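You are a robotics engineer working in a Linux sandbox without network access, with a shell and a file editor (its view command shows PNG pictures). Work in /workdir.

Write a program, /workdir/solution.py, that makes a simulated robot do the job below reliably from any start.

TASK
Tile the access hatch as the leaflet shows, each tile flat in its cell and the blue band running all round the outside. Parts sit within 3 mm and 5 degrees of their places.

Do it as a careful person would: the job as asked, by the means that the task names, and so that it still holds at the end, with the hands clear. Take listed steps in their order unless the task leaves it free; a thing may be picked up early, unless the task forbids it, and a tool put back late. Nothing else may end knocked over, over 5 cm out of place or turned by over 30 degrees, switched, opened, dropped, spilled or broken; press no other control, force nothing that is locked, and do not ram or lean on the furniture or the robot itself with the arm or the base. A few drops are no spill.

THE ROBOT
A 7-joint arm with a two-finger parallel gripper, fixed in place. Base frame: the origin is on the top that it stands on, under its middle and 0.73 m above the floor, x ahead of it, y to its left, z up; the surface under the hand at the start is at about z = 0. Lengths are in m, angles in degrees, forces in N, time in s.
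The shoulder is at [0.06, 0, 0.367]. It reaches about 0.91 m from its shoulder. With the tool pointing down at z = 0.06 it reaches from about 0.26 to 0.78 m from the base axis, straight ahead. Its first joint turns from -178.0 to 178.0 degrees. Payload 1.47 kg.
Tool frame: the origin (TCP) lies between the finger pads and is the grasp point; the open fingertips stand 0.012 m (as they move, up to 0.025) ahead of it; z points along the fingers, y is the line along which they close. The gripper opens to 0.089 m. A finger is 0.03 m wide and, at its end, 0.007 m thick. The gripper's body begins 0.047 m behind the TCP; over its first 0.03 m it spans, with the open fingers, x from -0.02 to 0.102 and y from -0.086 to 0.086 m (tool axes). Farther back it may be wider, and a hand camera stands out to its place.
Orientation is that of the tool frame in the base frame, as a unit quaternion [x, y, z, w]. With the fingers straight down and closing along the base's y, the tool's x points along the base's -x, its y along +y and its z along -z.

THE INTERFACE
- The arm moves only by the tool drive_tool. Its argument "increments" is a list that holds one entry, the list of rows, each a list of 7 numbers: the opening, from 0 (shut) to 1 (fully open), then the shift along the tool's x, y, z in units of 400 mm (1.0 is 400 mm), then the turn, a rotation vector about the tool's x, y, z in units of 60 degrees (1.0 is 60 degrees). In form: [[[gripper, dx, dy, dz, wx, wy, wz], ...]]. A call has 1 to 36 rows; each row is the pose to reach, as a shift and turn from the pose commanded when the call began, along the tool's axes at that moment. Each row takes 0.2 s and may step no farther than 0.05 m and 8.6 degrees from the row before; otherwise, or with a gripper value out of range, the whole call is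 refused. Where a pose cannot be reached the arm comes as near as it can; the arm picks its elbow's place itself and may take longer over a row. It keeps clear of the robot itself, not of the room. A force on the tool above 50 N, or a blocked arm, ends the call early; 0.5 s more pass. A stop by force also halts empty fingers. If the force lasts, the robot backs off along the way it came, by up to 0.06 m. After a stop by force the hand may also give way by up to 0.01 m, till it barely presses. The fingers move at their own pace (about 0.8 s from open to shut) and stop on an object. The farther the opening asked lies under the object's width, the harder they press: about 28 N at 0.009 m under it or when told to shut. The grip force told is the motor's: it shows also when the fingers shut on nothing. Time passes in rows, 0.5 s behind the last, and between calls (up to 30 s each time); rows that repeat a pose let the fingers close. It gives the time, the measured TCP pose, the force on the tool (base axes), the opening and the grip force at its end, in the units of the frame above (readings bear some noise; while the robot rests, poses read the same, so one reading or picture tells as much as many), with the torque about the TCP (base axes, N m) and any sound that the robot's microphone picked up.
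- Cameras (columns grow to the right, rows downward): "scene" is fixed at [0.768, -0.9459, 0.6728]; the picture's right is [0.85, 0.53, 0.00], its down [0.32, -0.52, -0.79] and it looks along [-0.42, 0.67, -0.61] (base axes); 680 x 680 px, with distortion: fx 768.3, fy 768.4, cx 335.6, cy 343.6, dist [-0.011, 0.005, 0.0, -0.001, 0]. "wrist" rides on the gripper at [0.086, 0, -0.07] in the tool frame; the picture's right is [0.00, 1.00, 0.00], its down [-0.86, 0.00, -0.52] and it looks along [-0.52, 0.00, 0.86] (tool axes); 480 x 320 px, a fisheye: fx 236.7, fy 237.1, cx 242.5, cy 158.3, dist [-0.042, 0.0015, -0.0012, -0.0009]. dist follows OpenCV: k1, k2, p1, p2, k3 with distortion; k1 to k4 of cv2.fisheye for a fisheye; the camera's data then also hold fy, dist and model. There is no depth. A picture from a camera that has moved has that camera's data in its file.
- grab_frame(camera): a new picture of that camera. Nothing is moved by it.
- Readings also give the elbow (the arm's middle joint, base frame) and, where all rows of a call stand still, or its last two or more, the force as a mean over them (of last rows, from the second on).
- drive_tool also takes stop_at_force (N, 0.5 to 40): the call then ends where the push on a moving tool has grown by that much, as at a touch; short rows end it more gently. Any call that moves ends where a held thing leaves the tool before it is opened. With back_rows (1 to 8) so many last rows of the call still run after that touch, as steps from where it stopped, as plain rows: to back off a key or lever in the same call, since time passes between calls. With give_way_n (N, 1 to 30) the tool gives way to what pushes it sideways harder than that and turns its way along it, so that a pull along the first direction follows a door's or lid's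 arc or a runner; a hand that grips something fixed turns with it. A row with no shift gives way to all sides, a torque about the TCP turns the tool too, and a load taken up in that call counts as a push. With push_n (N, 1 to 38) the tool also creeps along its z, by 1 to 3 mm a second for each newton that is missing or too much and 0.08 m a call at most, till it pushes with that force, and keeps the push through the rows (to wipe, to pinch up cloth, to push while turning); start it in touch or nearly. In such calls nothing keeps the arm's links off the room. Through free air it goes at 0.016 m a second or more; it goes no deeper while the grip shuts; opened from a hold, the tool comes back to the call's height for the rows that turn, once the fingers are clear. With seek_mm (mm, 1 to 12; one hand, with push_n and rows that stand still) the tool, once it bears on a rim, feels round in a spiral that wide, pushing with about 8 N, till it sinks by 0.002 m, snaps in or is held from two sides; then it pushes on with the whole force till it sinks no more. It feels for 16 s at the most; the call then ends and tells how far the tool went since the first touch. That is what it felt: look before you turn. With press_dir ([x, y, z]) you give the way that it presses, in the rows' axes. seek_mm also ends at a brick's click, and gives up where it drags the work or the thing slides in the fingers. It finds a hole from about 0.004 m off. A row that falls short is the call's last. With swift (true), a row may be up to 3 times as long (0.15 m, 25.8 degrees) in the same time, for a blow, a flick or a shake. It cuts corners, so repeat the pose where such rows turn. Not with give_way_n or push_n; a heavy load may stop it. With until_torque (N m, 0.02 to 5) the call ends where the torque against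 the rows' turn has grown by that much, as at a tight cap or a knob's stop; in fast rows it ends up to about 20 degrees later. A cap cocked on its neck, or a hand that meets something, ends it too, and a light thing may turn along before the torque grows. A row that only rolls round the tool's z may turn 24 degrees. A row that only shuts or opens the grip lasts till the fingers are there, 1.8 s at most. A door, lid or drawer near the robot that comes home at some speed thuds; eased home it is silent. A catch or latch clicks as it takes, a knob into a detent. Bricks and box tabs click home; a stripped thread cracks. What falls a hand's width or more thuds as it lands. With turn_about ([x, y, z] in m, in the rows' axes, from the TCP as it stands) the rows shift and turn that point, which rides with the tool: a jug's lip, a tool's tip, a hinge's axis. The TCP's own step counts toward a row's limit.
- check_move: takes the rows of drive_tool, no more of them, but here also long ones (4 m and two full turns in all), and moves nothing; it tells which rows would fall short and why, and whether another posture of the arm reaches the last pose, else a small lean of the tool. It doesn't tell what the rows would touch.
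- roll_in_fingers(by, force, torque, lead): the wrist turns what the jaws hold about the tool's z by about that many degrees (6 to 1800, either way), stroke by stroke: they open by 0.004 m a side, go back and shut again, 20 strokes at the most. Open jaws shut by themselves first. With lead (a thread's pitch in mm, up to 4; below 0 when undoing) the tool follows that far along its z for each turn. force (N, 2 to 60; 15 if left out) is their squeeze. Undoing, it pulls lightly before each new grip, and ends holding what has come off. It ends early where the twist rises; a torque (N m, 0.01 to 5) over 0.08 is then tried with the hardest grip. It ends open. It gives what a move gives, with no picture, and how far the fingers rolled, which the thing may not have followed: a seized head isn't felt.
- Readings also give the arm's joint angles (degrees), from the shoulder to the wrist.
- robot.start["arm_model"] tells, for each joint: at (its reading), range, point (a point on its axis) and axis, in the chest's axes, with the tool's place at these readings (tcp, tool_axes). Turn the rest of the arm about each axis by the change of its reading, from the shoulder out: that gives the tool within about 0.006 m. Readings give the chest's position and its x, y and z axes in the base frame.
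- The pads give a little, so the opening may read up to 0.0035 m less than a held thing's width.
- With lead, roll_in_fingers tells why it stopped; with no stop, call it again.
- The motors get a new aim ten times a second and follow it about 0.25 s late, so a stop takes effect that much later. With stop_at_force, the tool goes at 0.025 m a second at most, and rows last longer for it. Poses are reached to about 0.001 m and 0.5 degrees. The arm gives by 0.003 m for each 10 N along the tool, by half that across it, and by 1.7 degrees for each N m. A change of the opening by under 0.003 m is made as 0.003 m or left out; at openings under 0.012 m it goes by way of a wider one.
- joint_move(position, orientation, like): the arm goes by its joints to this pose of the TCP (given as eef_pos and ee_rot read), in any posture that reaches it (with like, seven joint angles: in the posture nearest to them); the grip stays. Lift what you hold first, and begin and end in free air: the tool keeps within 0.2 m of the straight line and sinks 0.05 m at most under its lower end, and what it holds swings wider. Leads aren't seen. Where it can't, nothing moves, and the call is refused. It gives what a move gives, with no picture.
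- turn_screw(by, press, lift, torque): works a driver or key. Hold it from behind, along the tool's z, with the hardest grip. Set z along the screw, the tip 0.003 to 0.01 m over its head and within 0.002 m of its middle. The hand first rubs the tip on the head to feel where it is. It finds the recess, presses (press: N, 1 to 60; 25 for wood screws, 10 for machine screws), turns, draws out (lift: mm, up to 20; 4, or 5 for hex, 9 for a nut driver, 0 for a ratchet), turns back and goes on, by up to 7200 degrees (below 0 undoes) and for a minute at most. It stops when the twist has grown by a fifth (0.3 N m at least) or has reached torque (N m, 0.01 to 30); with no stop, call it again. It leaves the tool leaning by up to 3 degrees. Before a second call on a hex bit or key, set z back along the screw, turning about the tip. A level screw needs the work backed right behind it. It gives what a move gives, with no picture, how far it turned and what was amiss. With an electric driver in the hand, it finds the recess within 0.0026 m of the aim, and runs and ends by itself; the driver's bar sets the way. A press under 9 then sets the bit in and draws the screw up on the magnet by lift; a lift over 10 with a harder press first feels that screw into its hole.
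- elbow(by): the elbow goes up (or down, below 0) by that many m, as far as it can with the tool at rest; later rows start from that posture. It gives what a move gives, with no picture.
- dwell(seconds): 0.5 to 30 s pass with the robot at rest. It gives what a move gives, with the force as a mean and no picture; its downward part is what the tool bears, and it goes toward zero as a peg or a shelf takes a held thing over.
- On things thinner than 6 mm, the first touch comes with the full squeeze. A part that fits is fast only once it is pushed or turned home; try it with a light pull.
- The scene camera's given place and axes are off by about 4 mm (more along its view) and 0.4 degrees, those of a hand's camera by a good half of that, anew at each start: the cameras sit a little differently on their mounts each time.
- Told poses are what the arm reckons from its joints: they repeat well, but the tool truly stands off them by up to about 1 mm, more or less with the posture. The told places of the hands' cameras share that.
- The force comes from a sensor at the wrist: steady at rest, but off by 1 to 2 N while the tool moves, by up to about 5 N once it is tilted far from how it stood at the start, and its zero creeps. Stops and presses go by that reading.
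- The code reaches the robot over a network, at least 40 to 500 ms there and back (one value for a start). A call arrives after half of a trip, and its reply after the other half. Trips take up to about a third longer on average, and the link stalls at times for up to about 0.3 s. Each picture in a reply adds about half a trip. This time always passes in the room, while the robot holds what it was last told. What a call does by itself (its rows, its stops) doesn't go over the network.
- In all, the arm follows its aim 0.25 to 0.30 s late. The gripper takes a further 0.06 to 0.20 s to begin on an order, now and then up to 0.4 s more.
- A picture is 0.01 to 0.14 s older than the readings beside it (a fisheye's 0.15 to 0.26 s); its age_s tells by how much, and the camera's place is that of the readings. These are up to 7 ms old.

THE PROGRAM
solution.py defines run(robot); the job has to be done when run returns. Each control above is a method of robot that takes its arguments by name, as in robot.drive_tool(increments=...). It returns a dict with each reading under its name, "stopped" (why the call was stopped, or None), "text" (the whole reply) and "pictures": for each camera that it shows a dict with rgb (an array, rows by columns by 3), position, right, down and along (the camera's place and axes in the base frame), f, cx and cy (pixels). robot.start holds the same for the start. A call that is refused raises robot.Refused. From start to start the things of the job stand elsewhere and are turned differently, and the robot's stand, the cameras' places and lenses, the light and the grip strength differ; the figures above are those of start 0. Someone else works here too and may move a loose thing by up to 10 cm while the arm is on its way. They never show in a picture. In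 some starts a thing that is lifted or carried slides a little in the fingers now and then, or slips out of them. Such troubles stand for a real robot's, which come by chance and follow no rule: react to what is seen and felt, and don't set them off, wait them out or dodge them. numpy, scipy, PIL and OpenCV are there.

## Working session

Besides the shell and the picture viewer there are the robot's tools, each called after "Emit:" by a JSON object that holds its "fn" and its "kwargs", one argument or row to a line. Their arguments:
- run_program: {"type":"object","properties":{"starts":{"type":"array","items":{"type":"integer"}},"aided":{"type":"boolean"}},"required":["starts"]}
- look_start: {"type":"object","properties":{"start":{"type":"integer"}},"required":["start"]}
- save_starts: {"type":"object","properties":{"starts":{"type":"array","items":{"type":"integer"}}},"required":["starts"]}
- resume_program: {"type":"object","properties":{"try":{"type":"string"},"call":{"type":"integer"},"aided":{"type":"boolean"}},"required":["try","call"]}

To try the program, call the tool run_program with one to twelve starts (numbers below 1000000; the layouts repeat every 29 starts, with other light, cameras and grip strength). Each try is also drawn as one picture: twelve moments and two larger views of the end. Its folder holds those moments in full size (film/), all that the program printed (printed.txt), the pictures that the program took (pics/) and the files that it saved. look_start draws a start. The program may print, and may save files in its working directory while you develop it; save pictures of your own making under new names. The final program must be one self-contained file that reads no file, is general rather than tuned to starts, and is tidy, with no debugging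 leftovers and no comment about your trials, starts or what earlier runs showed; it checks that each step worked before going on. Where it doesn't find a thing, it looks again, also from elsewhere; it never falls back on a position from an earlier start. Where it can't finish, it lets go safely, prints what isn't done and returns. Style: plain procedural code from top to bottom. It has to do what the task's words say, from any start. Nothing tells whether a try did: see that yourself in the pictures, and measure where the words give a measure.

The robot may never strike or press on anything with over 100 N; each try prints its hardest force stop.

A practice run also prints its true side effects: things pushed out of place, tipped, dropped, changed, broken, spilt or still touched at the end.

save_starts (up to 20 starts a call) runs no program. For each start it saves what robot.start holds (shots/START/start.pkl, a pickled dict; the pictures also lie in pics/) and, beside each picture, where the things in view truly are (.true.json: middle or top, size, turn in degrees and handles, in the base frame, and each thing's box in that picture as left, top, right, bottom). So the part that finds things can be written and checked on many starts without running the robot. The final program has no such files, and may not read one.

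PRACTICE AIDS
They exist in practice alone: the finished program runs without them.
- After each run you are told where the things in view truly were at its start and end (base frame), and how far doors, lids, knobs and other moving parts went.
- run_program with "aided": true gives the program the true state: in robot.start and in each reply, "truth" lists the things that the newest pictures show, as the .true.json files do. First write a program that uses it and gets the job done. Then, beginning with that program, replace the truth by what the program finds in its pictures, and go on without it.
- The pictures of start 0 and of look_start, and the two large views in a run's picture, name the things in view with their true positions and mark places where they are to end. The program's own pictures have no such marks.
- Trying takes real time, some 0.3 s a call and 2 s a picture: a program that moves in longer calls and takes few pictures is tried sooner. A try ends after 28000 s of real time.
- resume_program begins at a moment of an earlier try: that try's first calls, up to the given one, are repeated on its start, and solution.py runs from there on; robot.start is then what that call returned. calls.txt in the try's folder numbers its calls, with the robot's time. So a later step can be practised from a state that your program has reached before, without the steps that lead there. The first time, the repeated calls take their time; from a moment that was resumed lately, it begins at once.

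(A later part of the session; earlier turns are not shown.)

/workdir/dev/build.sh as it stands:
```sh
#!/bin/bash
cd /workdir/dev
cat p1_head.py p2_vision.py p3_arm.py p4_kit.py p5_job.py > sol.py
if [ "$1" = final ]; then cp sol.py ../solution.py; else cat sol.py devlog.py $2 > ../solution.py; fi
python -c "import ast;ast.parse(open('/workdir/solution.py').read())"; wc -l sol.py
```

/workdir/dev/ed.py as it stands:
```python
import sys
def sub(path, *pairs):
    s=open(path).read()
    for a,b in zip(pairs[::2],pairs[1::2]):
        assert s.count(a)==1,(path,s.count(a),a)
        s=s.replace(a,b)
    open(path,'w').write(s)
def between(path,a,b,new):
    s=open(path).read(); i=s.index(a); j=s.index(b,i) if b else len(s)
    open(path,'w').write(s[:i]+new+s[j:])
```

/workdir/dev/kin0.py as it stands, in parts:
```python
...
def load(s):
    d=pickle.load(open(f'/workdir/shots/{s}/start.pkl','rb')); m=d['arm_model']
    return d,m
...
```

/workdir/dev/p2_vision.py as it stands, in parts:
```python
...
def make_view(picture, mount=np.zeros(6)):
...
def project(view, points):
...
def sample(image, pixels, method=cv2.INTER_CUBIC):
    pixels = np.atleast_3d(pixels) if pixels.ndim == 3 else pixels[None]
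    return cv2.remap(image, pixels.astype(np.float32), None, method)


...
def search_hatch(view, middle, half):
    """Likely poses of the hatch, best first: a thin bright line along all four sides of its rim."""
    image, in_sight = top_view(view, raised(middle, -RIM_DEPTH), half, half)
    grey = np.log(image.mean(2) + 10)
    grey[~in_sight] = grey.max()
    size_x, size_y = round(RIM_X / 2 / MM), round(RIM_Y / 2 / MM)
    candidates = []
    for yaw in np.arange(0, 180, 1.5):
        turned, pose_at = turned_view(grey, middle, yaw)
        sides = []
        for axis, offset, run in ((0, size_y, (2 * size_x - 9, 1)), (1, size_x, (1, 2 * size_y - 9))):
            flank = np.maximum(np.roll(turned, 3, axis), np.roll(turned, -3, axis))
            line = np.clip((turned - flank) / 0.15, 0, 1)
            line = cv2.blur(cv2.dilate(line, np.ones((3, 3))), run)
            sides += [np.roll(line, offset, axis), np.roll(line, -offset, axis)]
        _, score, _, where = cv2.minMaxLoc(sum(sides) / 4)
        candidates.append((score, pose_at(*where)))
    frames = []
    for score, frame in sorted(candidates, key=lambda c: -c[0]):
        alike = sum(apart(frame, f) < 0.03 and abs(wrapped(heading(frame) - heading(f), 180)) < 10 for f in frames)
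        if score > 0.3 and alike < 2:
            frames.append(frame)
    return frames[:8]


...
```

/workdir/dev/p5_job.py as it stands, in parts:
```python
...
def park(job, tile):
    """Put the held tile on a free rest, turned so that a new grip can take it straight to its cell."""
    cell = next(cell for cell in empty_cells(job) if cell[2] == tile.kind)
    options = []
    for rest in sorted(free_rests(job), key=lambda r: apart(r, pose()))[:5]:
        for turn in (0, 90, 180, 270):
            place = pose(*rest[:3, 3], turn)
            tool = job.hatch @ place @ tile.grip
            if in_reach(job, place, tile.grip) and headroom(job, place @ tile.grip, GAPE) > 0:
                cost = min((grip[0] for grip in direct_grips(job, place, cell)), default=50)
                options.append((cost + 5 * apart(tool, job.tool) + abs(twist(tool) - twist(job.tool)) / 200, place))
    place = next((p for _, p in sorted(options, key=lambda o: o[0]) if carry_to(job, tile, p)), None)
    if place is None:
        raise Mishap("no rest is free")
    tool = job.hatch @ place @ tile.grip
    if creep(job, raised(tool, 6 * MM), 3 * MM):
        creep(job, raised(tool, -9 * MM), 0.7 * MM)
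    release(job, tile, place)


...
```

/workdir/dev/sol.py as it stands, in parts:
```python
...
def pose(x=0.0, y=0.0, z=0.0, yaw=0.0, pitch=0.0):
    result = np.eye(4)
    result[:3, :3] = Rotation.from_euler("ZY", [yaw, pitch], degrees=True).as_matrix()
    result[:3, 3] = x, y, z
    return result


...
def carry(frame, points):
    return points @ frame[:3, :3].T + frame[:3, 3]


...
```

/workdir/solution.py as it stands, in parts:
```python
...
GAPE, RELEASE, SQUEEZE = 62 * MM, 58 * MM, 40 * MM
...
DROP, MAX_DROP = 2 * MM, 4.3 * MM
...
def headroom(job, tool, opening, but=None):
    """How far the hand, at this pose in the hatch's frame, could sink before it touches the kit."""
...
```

```bash
cd /workdir; python dev/summ.py 017 | cut -c1-200; for s in 21 31; do echo == $s; grep -v "fit_kit\|fit_tile\|search_tiles\|follow_hatch\|creep" runs/017_start$s/log.txt | grep -A9 "INJECT hatch believed elsewhere while" | cut -c1-170; done; echo; grep -v "fit_kit\|fit_tile\|search_tiles\|follow_hatch\|creep" runs/017_start29/log.txt | grep -B14 -A12 "no rest is free" | cut -c1-230
```

```text
== 017_start21 [ 525  944.0] cpu total 82.383511129 | lays 15 parks 3 line_ups 16 squares 0 surveys 9 noroute 4
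   off rms [0.35 0.32] mean [-0.26  0.15] max [0.87 0.73] | depth [2.6, 3.9, 4.4, 4.6] | [' RAISED Mishap("the pictures of the hatch don\'t agree"', ' [ 0.65  2.55  3.47 -0.95 -2.37 -5.34] (379.5 369.
   [  36   81.5] calibrate RAISED Mishap("the pictures of the hatch don't agree")
   [  79  173.7] examine RAISED Mishap('a tile is not where it was')
   [  79  173.7] take RAISED Mishap('a tile is not where it was')
   [  90  199.6] take False corner turn -90 lean 0 slide 0 str 0.600 depth 9.0 w 61.6 F 0.2 q [23.0, 59.4, 0.2, 67.8, 0.1, 53.5, 21.0] 
   [  93  202.3] take False corner turn 90 lean 0 slide 0 str 0.520 depth 9.0 w 61.6 F 0.1 q [26.8, 44.2, -0.5, 96.5, 0.7, 39.1, 27.9] 
   [  96  207.1] take False corner turn 90 lean 0 slide 0 str 0.375 depth 9.0 w 61.6 F 0.1 q [72.7, 24.6, 3.4, 132.8, -4.6, 23.3, 79.9] 
   [  99  210.7] take False corner turn -90 lean 0 slide 0 str 0.246 depth 9.0 w 61.6 F 0.1 q [41.0, 9.5, 0.9, 159.3, 0.8, 12.0, 40.1] 
   [ 159  306.6]   STOPPED stopped in row 5: the held thing left the tool; the commanded pose is now the measured one
   [ 159  306.6] follow FAILED [-81.94 -76.11  -0.4 ] [ 0.   -0.   84.99][43.7, 16.8, 17.4, 151.1, -21.6, 13.8, -8.4] 
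   [ 159  306.6] lay RAISED Mishap('a tile slipped out')
   [ 170  331.8] take False border turn 0 lean 0 slide 0 str 0.273 depth 9.0 w 61.9 F 0.1 q [40.4, 15.6, 28.1, 152.9, -26.2, 14.4, 2.4] 
   [ 194  368.3]   STOPPED stopped in row 5: the held thing left the tool; the commanded pose is now the measured one
   [ 194  368.3] follow FAILED [-0.4  0.1 -0.6] [-0.  0. -0.][28.8, 18.5, 3.7, 146.6, -5.2, 15.1, 38.4] 
   [ 194  368.3] take RAISED Mishap('a tile slipped out')
   [ 205  394.1] take False border turn -90 lean 0 slide 0 str 0.306 depth 9.0 w 61.9 F 0.0 q [10.2, 18.2, 19.5, 146.6, -20.5, 16.8, -39.9] 
   [ 232  447.3]   STOPPED stopped in row 16: the held thing left the tool; the commanded pose is now the measured one
   [ 232  447.3] follow FAILED [110.53 -56.12   0.  ] [-0.07 -0.11 63.46][11.9, 30.0, 29.3, 131.2, -34.4, 26.1, -84.1] 
   [ 232  447.3] lay RAISED Mishap('a tile slipped out')
   [ 285  531.5] examine RAISED Mishap('a tile is not where it was')
   [ 285  531.5] take RAISED Mishap('a tile is not where it was')
   [ 299  566.1] take False border turn 180 lean 10 slide 0 str 0.599 depth 9.0 w 61.9 F 0.0 q [20.2, 62.1, 16.6, 67.4, -26.2, 45.8, 42.8] 
   [ 353  654.6] take False flower turn 180 lean 0 slide 0 str 0.567 depth 4.2 w 61.9 F 0.0 q [21.1, 53.8, 15.4, 80.8, -16.9, 47.6, 43.9] 
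   [ 372  676.7] line_up RAISED Mishap('the held tile could not be lined up with its cell')
   [ 372  676.7] lay RAISED Mishap('the held tile could not be lined up with its cell')
== 017_start29 [ 531  980.6] cpu total 77.614687442 | lays 15 parks 5 line_ups 17 squares 0 surveys 8 noroute 9
   off rms [0.31 0.35] mean [-0.04 -0.19] max [0.56 0.78] | depth [1.8, 3.6, 3.9, 4.1] | [' RAISED Mishap("the pictures of the hatch don\'t agree"', ' [ 0.49 -1.7   1.95  1.93 -0.03  1.73] (459.2 -219
   [  35   83.3] calibrate RAISED Mishap("the pictures of the hatch don't agree")
   [  73  165.6] examine RAISED Mishap('a tile is not where it was')
   [  73  165.6] take RAISED Mishap('a tile is not where it was')
   [  84  189.8] take False corner turn -90 lean 0 slide 0 str 0.277 depth 9.0 w 61.2 F 0.2 q [-46.0, 13.6, -3.4, 153.1, 6.6, 12.6, -11.7] 
   [  87  193.8] take False corner turn 90 lean 0 slide 0 str 0.225 depth 9.0 w 61.2 F 0.0 q [-6.5, 7.4, 2.0, 163.4, -0.4, 9.8, 40.7] 
   [  90  198.9] take False corner turn 90 lean 0 slide 0 str 0.579 depth 9.0 w 61.2 F 0.1 q [-41.5, 54.6, -2.3, 76.9, 3.4, 48.9, 1.6] 
   [  93  201.6] take False corner turn -90 lean 10 slide 10 str 0.610 depth 9.0 w 61.2 F 0.0 q [-42.5, 63.7, -1.6, 62.5, 2.8, 44.6, -2.0] 
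   [ 160  311.0] line_up RAISED Mishap('the held tile could not be lined up with its cell')
   [ 160  311.0] lay RAISED Mishap('the held tile could not be lined up with its cell')
   [ 242  456.9] examine RAISED Mishap('a tile is not where it was')
   [ 242  456.9] take RAISED Mishap('a tile is not where it was')
   [ 256  494.7] take False border turn 90 lean -20 slide 0 str 0.168 depth 9.0 w 62.1 F 0.0 q [13.8, -5.1, -56.3, 174.5, -6.9, 29.2, 10.8] 
   [ 310  586.0] take False flower turn 180 lean 0 slide 0 str 0.160 depth 4.2 w 62.1 F 0.0 q [33.6, 1.2, -68.2, 175.4, 18.0, 4.3, -7.4] 
   [ 334  618.5] line_up RAISED Mishap('the held tile could not be lined up with its cell')
   [ 334  618.5] lay RAISED Mishap('the held tile could not be lined up with its cell')
   [ 473  859.5] park RAISED Mishap('no rest is free')
   [ 490  904.8] take False border turn 90 lean -20 slide 0 str 0.167 depth 9.0 w 62.1 F 0.1 q [-44.8, -2.9, 7.4, 174.6, 5.8, 28.8, 3.2] 
== 017_start31 [ 510  886.0] cpu total 74.159134547 | lays 15 parks 6 line_ups 16 squares 0 surveys 7 noroute 4
   off rms [0.29 0.3 ] mean [0.21 0.05] max [0.79 0.52] | depth [3.4, 3.6, 3.8, 4.3] | [' RAISED Mishap("the pictures of the hatch don\'t agree"', ' [-0.1   1.08  0.92  0.65 -3.26  3.62] (494.3 -184.4
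   [  35   80.3] calibrate RAISED Mishap("the pictures of the hatch don't agree")
   [  73  159.2] examine RAISED Mishap('a tile is not where it was')
   [  73  159.2] take RAISED Mishap('a tile is not where it was')
   [  84  182.5] take False corner turn -90 lean 0 slide 0 str 0.280 depth 9.0 w 61.7 F 0.0 q [-42.8, 13.7, 0.5, 152.5, -2.6, 13.9, 4.2] 
   [  87  186.1] take False corner turn 90 lean 0 slide 0 str 0.258 depth 9.0 w 61.7 F 0.1 q [-5.0, 11.2, 5.9, 156.9, -7.5, 12.4, 52.7] 
   [  90  190.9] take False corner turn 90 lean 0 slide 0 str 0.582 depth 9.0 w 61.7 F 0.0 q [-40.1, 55.3, 2.1, 75.6, -2.6, 49.2, 9.7] 
   [  93  193.6] take False corner turn -90 lean 20 slide 0 str 0.583 depth 9.0 w 61.7 F 0.0 q [-40.0, 59.7, 1.1, 75.0, -4.9, 25.7, 7.2] 
   [ 151  285.7] lay False (-1, 1, 'border', 0) NOT SEATED
   [ 242  430.9] examine RAISED Mishap('a tile is not where it was')
   [ 242  430.9] take RAISED Mishap('a tile is not where it was')
   [ 256  465.2] take False border turn 180 lean 10 slide 0 str 0.580 depth 9.0 w 61.9 F 0.0 q [-15.8, 57.1, -11.0, 76.1, 8.1, 38.7, 16.0] 
   [ 310  552.4] take False flower turn 180 lean 0 slide 0 str 0.602 depth 4.2 w 61.9 F 0.0 q [-25.1, 60.5, -11.0, 66.9, 12.0, 53.4, 9.5] 
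   [ 329  574.7] line_up RAISED Mishap('the held tile could not be lined up with its cell')
   [ 329  574.7] lay RAISED Mishap('the held tile could not be lined up with its cell')
== 21
[ 157  304.9] INJECT hatch believed elsewhere while holding
[ 159  306.6]   STOPPED stopped in row 5: the held thing left the tool; the commanded pose is now the measured one
[ 159  306.6] follow FAILED [-81.94 -76.11  -0.4 ] [ 0.   -0.   84.99][43.7, 16.8, 17.4, 151.1, -21.6, 13.8, -8.4] 
[ 159  306.6] lay RAISED Mishap('a tile slipped out')
[ 161  309.8] let_go done 
[ 167  322.4] survey 2 views f!(-215.2 -104.8 -1.0 | 179.9 t0.0) f!(214.4 -19.7 -1.0 | 177.9 t0.0) b!(214.5 65.0 -1.0 | -178.0 t0.0) b!(299.0 -19.7 -1.0 | -178.0 t0.0) b!
[ 170  331.8] examine border (-228.1 -34.3 -1.0 | 91.3 t0.0) exact True 
[ 170  331.8] take False border turn 0 lean 0 slide 0 str 0.273 depth 9.0 w 61.9 F 0.1 q [40.4, 15.6, 28.1, 152.9, -26.2, 14.4, 2.4] 
[ 173  334.1] examine border (-228.1 -34.3 -1.0 | 91.2 t0.0) exact True 
[ 177  342.1] take True border turn 0 lean 0 slide 0 str 0.276 depth 6.0 w 52.0 F 28.1 q [43.5, 17.1, 25.0, 152.0, -30.2, 14.3, 5.6] 
== 31
[ 151  285.7] INJECT hatch believed elsewhere while holding
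[ 151  285.7] lay False (-1, 1, 'border', 0) NOT SEATED
 
[ 159  300.1] examine border (-1.2 -161.5 -1.6 | -89.8 t12.5) exact False 
[ 159  300.1] park done
 
[ 165  313.2] survey 2 views f!(-215.0 -104.8 -1.0 | 179.8 t0.0) f!(214.6 -19.9 -1.0 | 177.9 t0.0) b!(214.7 64.9 -1.0 | -178.1 t0.0) b!(-299.8 -20.0 -1.0 | 89.9 t0.0) b(2
[ 168  318.6] examine border (-16.4 -180.3 -1.9 | -85.0 t12.0) exact False 
[ 172  326.8] take True border turn 0 lean 10 slide 0 str 0.343 depth 9.0 w 52.1 F 27.9 q [-70.0, 23.4, 20.9, 139.1, -19.2, 18.8, 97.6] 
[ 180  341.1] examine border (-1.0 -160.0 -1.0 | 0.0 t0.0) exact True 

[ 446  816.5] park done
 
[ 449  819.3] examine border (214.7 -21.3 -1.0 | -179.7 t0.0) exact True 
[ 453  827.7] take True border turn 180 lean 0 slide 0 str 0.583 depth 4.2 w 52.0 F 28.0 q [-25.8, 57.2, -14.5, 74.6, 16.0, 49.7, 0.5] 
[ 456  831.0] line_up tips in tile (0.5 -0.3 -4.1 | -179.9 t0.2) 
[ 463  842.0] examine border (-55.4 -56.1 0.0 | 179.6 t0.0) exact True off [-0.2  -0.88] 
[ 463  842.0] lay True (-1, -1, 'border', 180) SEATED
 
[ 464  842.0]   check: would fall short: row 6 (row 6: the arm would meet the robot's body; short by 0.014 m and 0.0 degrees; no clear posture reaches the last pose from here; it does with the tool turned by [-10.0, 10.0, 5
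[ 465  842.0]   check: would fall short: row 11 (row 11: the arm would meet the robot's body; short by 0.014 m and 0.0 degrees; no clear posture reaches the last pose from here; it does with the tool turned by [-10.0, 10.0,
[ 465  842.0] route NONE (-292.6 -104.8 47.1 | -1.5 t20.0) 
[ 466  842.0]   check: would fall short: row 10 (row 10: the arm would meet the robot's body; short by 0.004 m and 1.0 degrees; another posture of the arm reaches the last pose)
[ 469  851.2] examine border (-300.1 -104.6 -1.0 | -91.6 t0.0) exact True 
[ 473  859.5] take True border turn 0 lean 30 slide 0 str 0.152 depth 8.5 w 52.0 F 28.0 q [91.8, 31.5, -64.6, 175.1, 42.9, 27.3, 115.6] 
[ 473  859.5] park RAISED Mishap('no rest is free')
[ 477  869.4] let_go done 
[ 483  887.9] survey 2 views c!(111.0 55.6 0.0 | -89.9 t0.0) b!(-110.7 -0.7 0.0 | 90.1 t0.0) b!(-0.1 55.4 0.0 | 0.2 t0.0) b!(-55.8 54.8 0.0 | 0.1 t0.0) b!(55.1 55.3 0.0 | -0.0 t0.0) c!(-110.5 54.9 0.0 | 0.2 t0.0) s!(-0.5 0.2 0.0 |
[ 487  899.7] swing_over True [-21.6  -4.3  -7.  113.   -0.5  71.5 -73.3] 
[ 490  904.8] examine border (-298.5 -104.2 -1.0 | -91.7 t0.0) exact True 
[ 490  904.8] take False border turn 90 lean -20 slide 0 str 0.167 depth 9.0 w 62.1 F 0.1 q [-44.8, -2.9, 7.4, 174.6, 5.8, 28.8, 3.2] 
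[ 493  907.1] examine border (-298.4 -104.2 -1.0 | -91.6 t0.0) exact True 
[ 497  916.0] take True border turn 90 lean -20 slide 0 str 0.165 depth 9.0 w 52.0 F 28.3 q [-44.5, 0.2, 6.6, 174.9, 7.1, 24.7, 1.6] 
[ 505  929.2] examine border (-215.3 -20.8 -1.0 | -90.0 t0.0) exact True 
[ 505  929.2] park done
 
[ 508  934.3] examine border (-214.8 -21.0 -1.0 | -90.4 t0.0) exact True 
[ 512  942.8] take True border turn 180 lean 0 slide 0 str 0.177 depth 4.2 w 52.0 F 28.0 q [-47.7, 3.9, 22.2, 172.2, -18.8, 4.4, -51.5] 
```

```bash
cd /workdir/dev; python - <<'E'
from ed import *
sub('p5_job.py','''headroom(job, place @ tile.grip, GAPE) > 0:''','''headroom(job, place @ tile.grip, GAPE) > -DROP:''')
E
./build.sh final; python - <<'E'
import ast,collections,re
src=open('/workdir/solution.py').read(); t=ast.parse(src)
loads=collections.Counter(n.id for n in ast.walk(t) if isinstance(n,ast.Name) and isinstance(n.ctx,ast.Load))
top=[]
for n in t.body:
    if isinstance(n,(ast.FunctionDef,ast.ClassDef)): top.append(n.name)
    elif isinstance(n,ast.Assign): top+=[m.id for tt in n.targets for m in ast.walk(tt) if isinstance(m,ast.Name)]
    elif isinstance(n,(ast.Import,ast.ImportFrom)): top+=[a.asname or a.name for a in n.names]
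print('unused top',[x for x in top if not loads[x]]); print('dups',[k for k,v in collections.Counter(top).items() if v>1])
import builtins
for f in t.body:
    if isinstance(f,ast.FunctionDef):
        st={n.id for n in ast.walk(f) if isinstance(n,ast.Name) and isinstance(n.ctx,ast.Store)}|{a.arg for n in ast.walk(f) if isinstance(n,ast.arguments) for a in n.args+([n.kwarg] if n.kwarg else [])}|{n.name for n in ast.walk(f) if isinstance(n,(ast.FunctionDef,ast.ExceptHandler)) and n is not f and n.name}
        ld={n.id for n in ast.walk(f) if isinstance(n,ast.Name) and isinstance(n.ctx,ast.Load)}
        u=st-ld-{'_'}; und=ld-st-set(top)-set(dir(builtins)); sh=st&set(top)
        if u or und or sh: print(f.name,'unused',u,'undefined',und,'shadows',sh)
print([ (i+1,len(l)) for i,l in enumerate(src.split('\n')) if len(l)>120])
print(re.findall(r'.*(?:open\(|pickle|truth|np\.load|imread|imwrite).*',src))
E
grep -n "#" ../solution.py | grep -v -- "-----"; grep -n "print" ../solution.py
```

```text
1177 sol.py
unused top []
dups []
search_hatch unused set() undefined set() shadows {'line', 'run'}
[]
[]
18:# The kit.  Depths are under the finished face of the hatch.
26:# The leaflet's steps: (column, row, kind, turn).  Unturned, the blue band runs along a border
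27:# tile's +y side and along a corner tile's +y and -x sides.  In each row every other tile goes
28:# first, while there is room for the fingers beside it.
40:# The robot.
48:# How it works: openings, how far down a tile's sides the fingertips reach, and heights.
56:# Where the hand stands to look, as (x, y, z, yaw) in the hatch's frame.
148:# Each glaze as coloured outlines in mm, painted one over the other.
376:    # The star's rays look the same after an eighth of a turn; only the tile's corners tell.
610:    # Near the base the arm may swing its elbow aside, and it doesn't bring it back up by itself.
626:# job.tiles lists the tiles that lie about, with poses in the hatch's frame.  An exact one was
627:# measured from close by and lies flat; it then serves as a landmark.
1029:    # A cell at the rim has more play on that side than towards its ribs.
909:            print(f"Looking for the kit again: {mishap}.")
1042:            print("A tile slipped out over its cell.")
1159:            print(f"Looking round again: {mishap}.")
1173:        print("All fifteen tiles lie in their cells.")
1175:        print(f"Not finished: {trouble}. Cells not done (column, row): {[cell[:2] for cell in empty_cells(job)]}")
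```

```bash
cd /workdir; python - <<'E'
import cv2,glob,numpy as np
fs=sorted(glob.glob('runs/016_start18/pics/*wrist*.png')); print(len(fs), fs[:8])
im=[cv2.resize(cv2.imread(f),None,fx=2.5,fy=2.5,interpolation=cv2.INTER_CUBIC) for f in fs[:4]]
s=cv2.imread('shots/3/pics/000_scene.png') if glob.glob('shots/3/pics/000_scene.png') else None
print(glob.glob('shots/3/*'),glob.glob('shots/3/pics/*'))
cv2.imwrite('/tmp/leaf.png',np.vstack([np.hstack(im[:2]),np.hstack(im[2:4])])[::1,::1])
E
```

```text
57 ['runs/016_start18/pics/000_wrist.png', 'runs/016_start18/pics/005_wrist.png', 'runs/016_start18/pics/009_wrist.png', 'runs/016_start18/pics/013_wrist.png', 'runs/016_start18/pics/016_wrist.png', 'runs/016_start18/pics/020_wrist.png', 'runs/016_start18/pics/024_wrist.png', 'runs/016_start18/pics/029_wrist.png']
['shots/3/start.pkl', 'shots/3/pics'] ['shots/3/pics/000_wrist.true.json', 'shots/3/pics/000_scene.png', 'shots/3/pics/000_wrist.json', 'shots/3/pics/000_scene.json', 'shots/3/pics/000_scene.true.json', 'shots/3/pics/000_wrist.png']
```

View /workdir/shots/3/pics/000_scene.png

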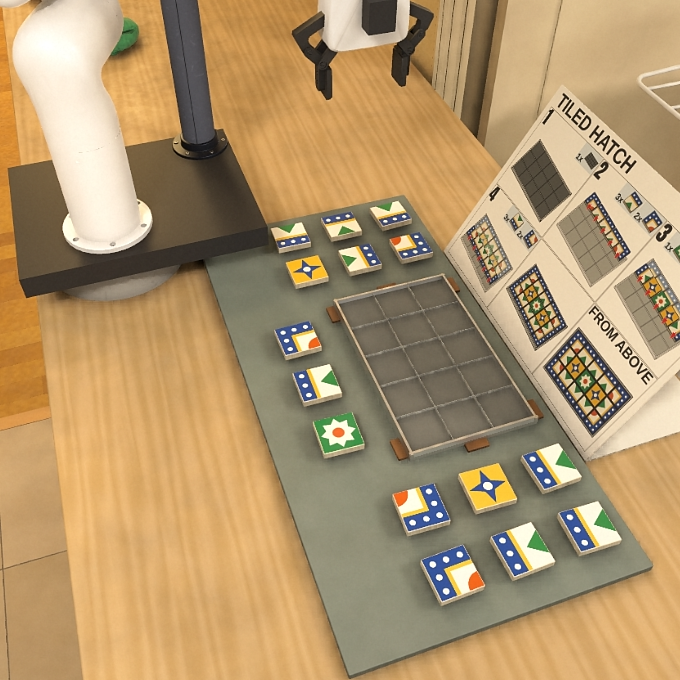

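```bash
cd /workdir/dev; python - <<'E'
from ed import *
sub('p2_vision.py','''for axis, offset, run in''','''for axis, offset, length in''',
'''            line = np.clip((turned - flank) / 0.15, 0, 1)
            line = cv2.blur(cv2.dilate(line, np.ones((3, 3))), run)
            sides += [np.roll(line, offset, axis), np.roll(line, -offset, axis)]
''','''            ridge = np.clip((turned - flank) / 0.15, 0, 1)
            ridge = cv2.blur(cv2.dilate(ridge, np.ones((3, 3))), length)
            sides += [np.roll(ridge, offset, axis), np.roll(ridge, -offset, axis)]
''')
sub('p3_arm.py','''    # Near the base the arm may swing its elbow aside, and it doesn't bring it back up by itself.
''','''    # Away from the base there is room to bring an elbow that has swung aside back up.
''')
E
./build.sh final
cat > /tmp/leaf.py <<'E'
import sys,pickle,glob,numpy as np,cv2
sys.path.insert(0,'/workdir/dev'); import sol as S
d=pickle.load(open(sorted(glob.glob('/workdir/runs/016_start18/v*.pkl'))[-2],'rb'))
best=None
for f in sorted(glob.glob('/workdir/runs/016_start18/v*.pkl'))[1:9]:
    d=pickle.load(open(f,'rb')); v=S.make_view(d['pic']); h=S.pose(0.38,0.37,0.029)
    c=S.carry(h,np.array([0,0.217,0.104])); a=(c-v.origin)@v.axes[2]/np.linalg.norm(c-v.origin)
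    if best is None or a>best[0]: best=(a,v,h)
a,v,h=best
up=np.array([0,0.56,1.0]); up/=np.linalg.norm(up)
xs,ys=np.meshgrid(np.linspace(-0.22,0.22,1100),np.linspace(0.155,-0.155,775))
P=np.array([0,0.217,0.104])+xs[...,None]*[1,0,0]+ys[...,None]*up
im=S.sample(v.image,S.project(v,S.carry(h,P)))
cv2.imwrite('/tmp/leaf.png',np.clip(im,0,255).astype(np.uint8)[...,::-1])
E
python /tmp/leaf.py
```

```text
1177 sol.py
```

View /tmp/leaf.png

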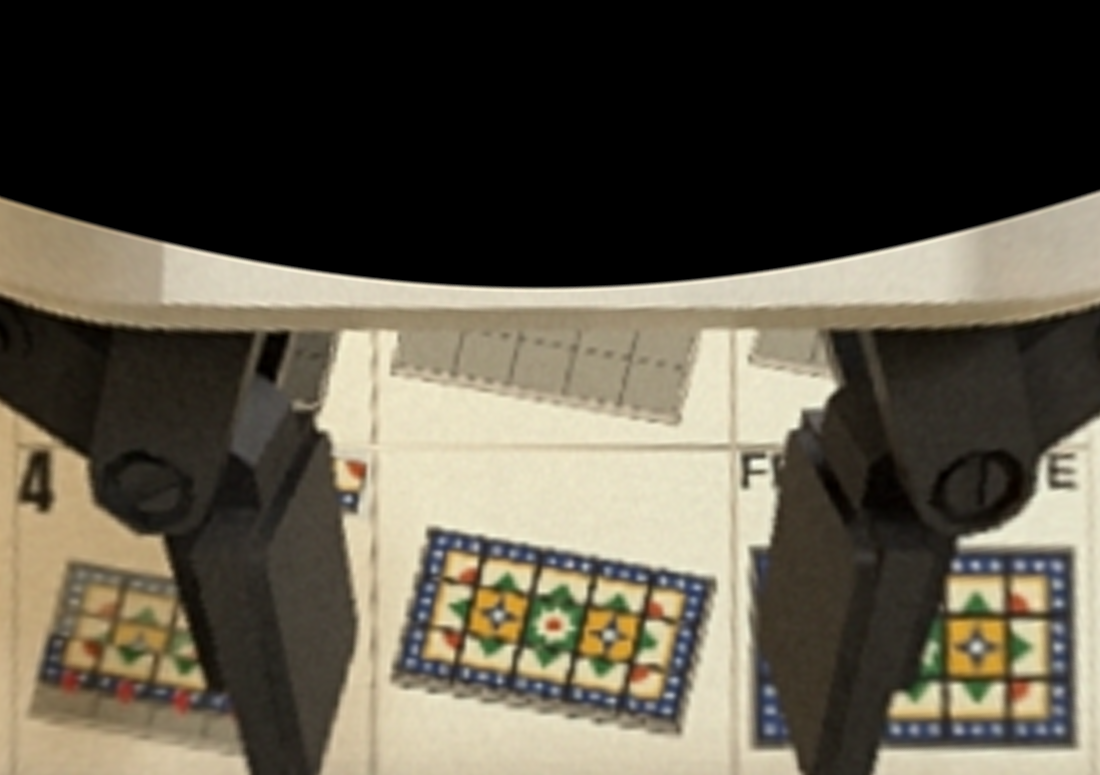

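```bash
cd /workdir; md5sum solution.py dev/sol.py; tail -5 solution.py; python -c "
L={**dict.fromkeys([0,4,8,12],'A'),**dict.fromkeys([1,5,9,13],'B'),**dict.fromkeys([2,6,10,14,16],'C')}
print([(n,L.get(n%29,'D')) for n in [1015,2035,3053,1016,2036,3054,1017,2037,3055,1018,2052,3071]])
print([(n,L.get(n%29,'D')) for n in [1015,2034,3053,1016,2035,3054,1017,2036,3055,1018,2052,3071]])"
```

```text
2cfdae113fc7498e62c059d21798a2aa  solution.py
2cfdae113fc7498e62c059d21798a2aa  dev/sol.py
        print("All fifteen tiles lie in their cells.")
    except (Stuck, robot.Refused) as trouble:
        print(f"Not finished: {trouble}. Cells not done (column, row): {[cell[:2] for cell in empty_cells(job)]}")
        let_go(job)
    glide(job, raised(job.aim, max(FACE_HEIGHT + 0.18 - job.tool[2, 3], 0)))
[(1015, 'A'), (2035, 'B'), (3053, 'A'), (1016, 'B'), (2036, 'C'), (3054, 'B'), (1017, 'C'), (2037, 'D'), (3055, 'C'), (1018, 'D'), (2052, 'D'), (3071, 'D')]
[(1015, 'A'), (2034, 'A'), (3053, 'A'), (1016, 'B'), (2035, 'B'), (3054, 'B'), (1017, 'C'), (2036, 'C'), (3055, 'C'), (1018, 'D'), (2052, 'D'), (3071, 'D')]
```

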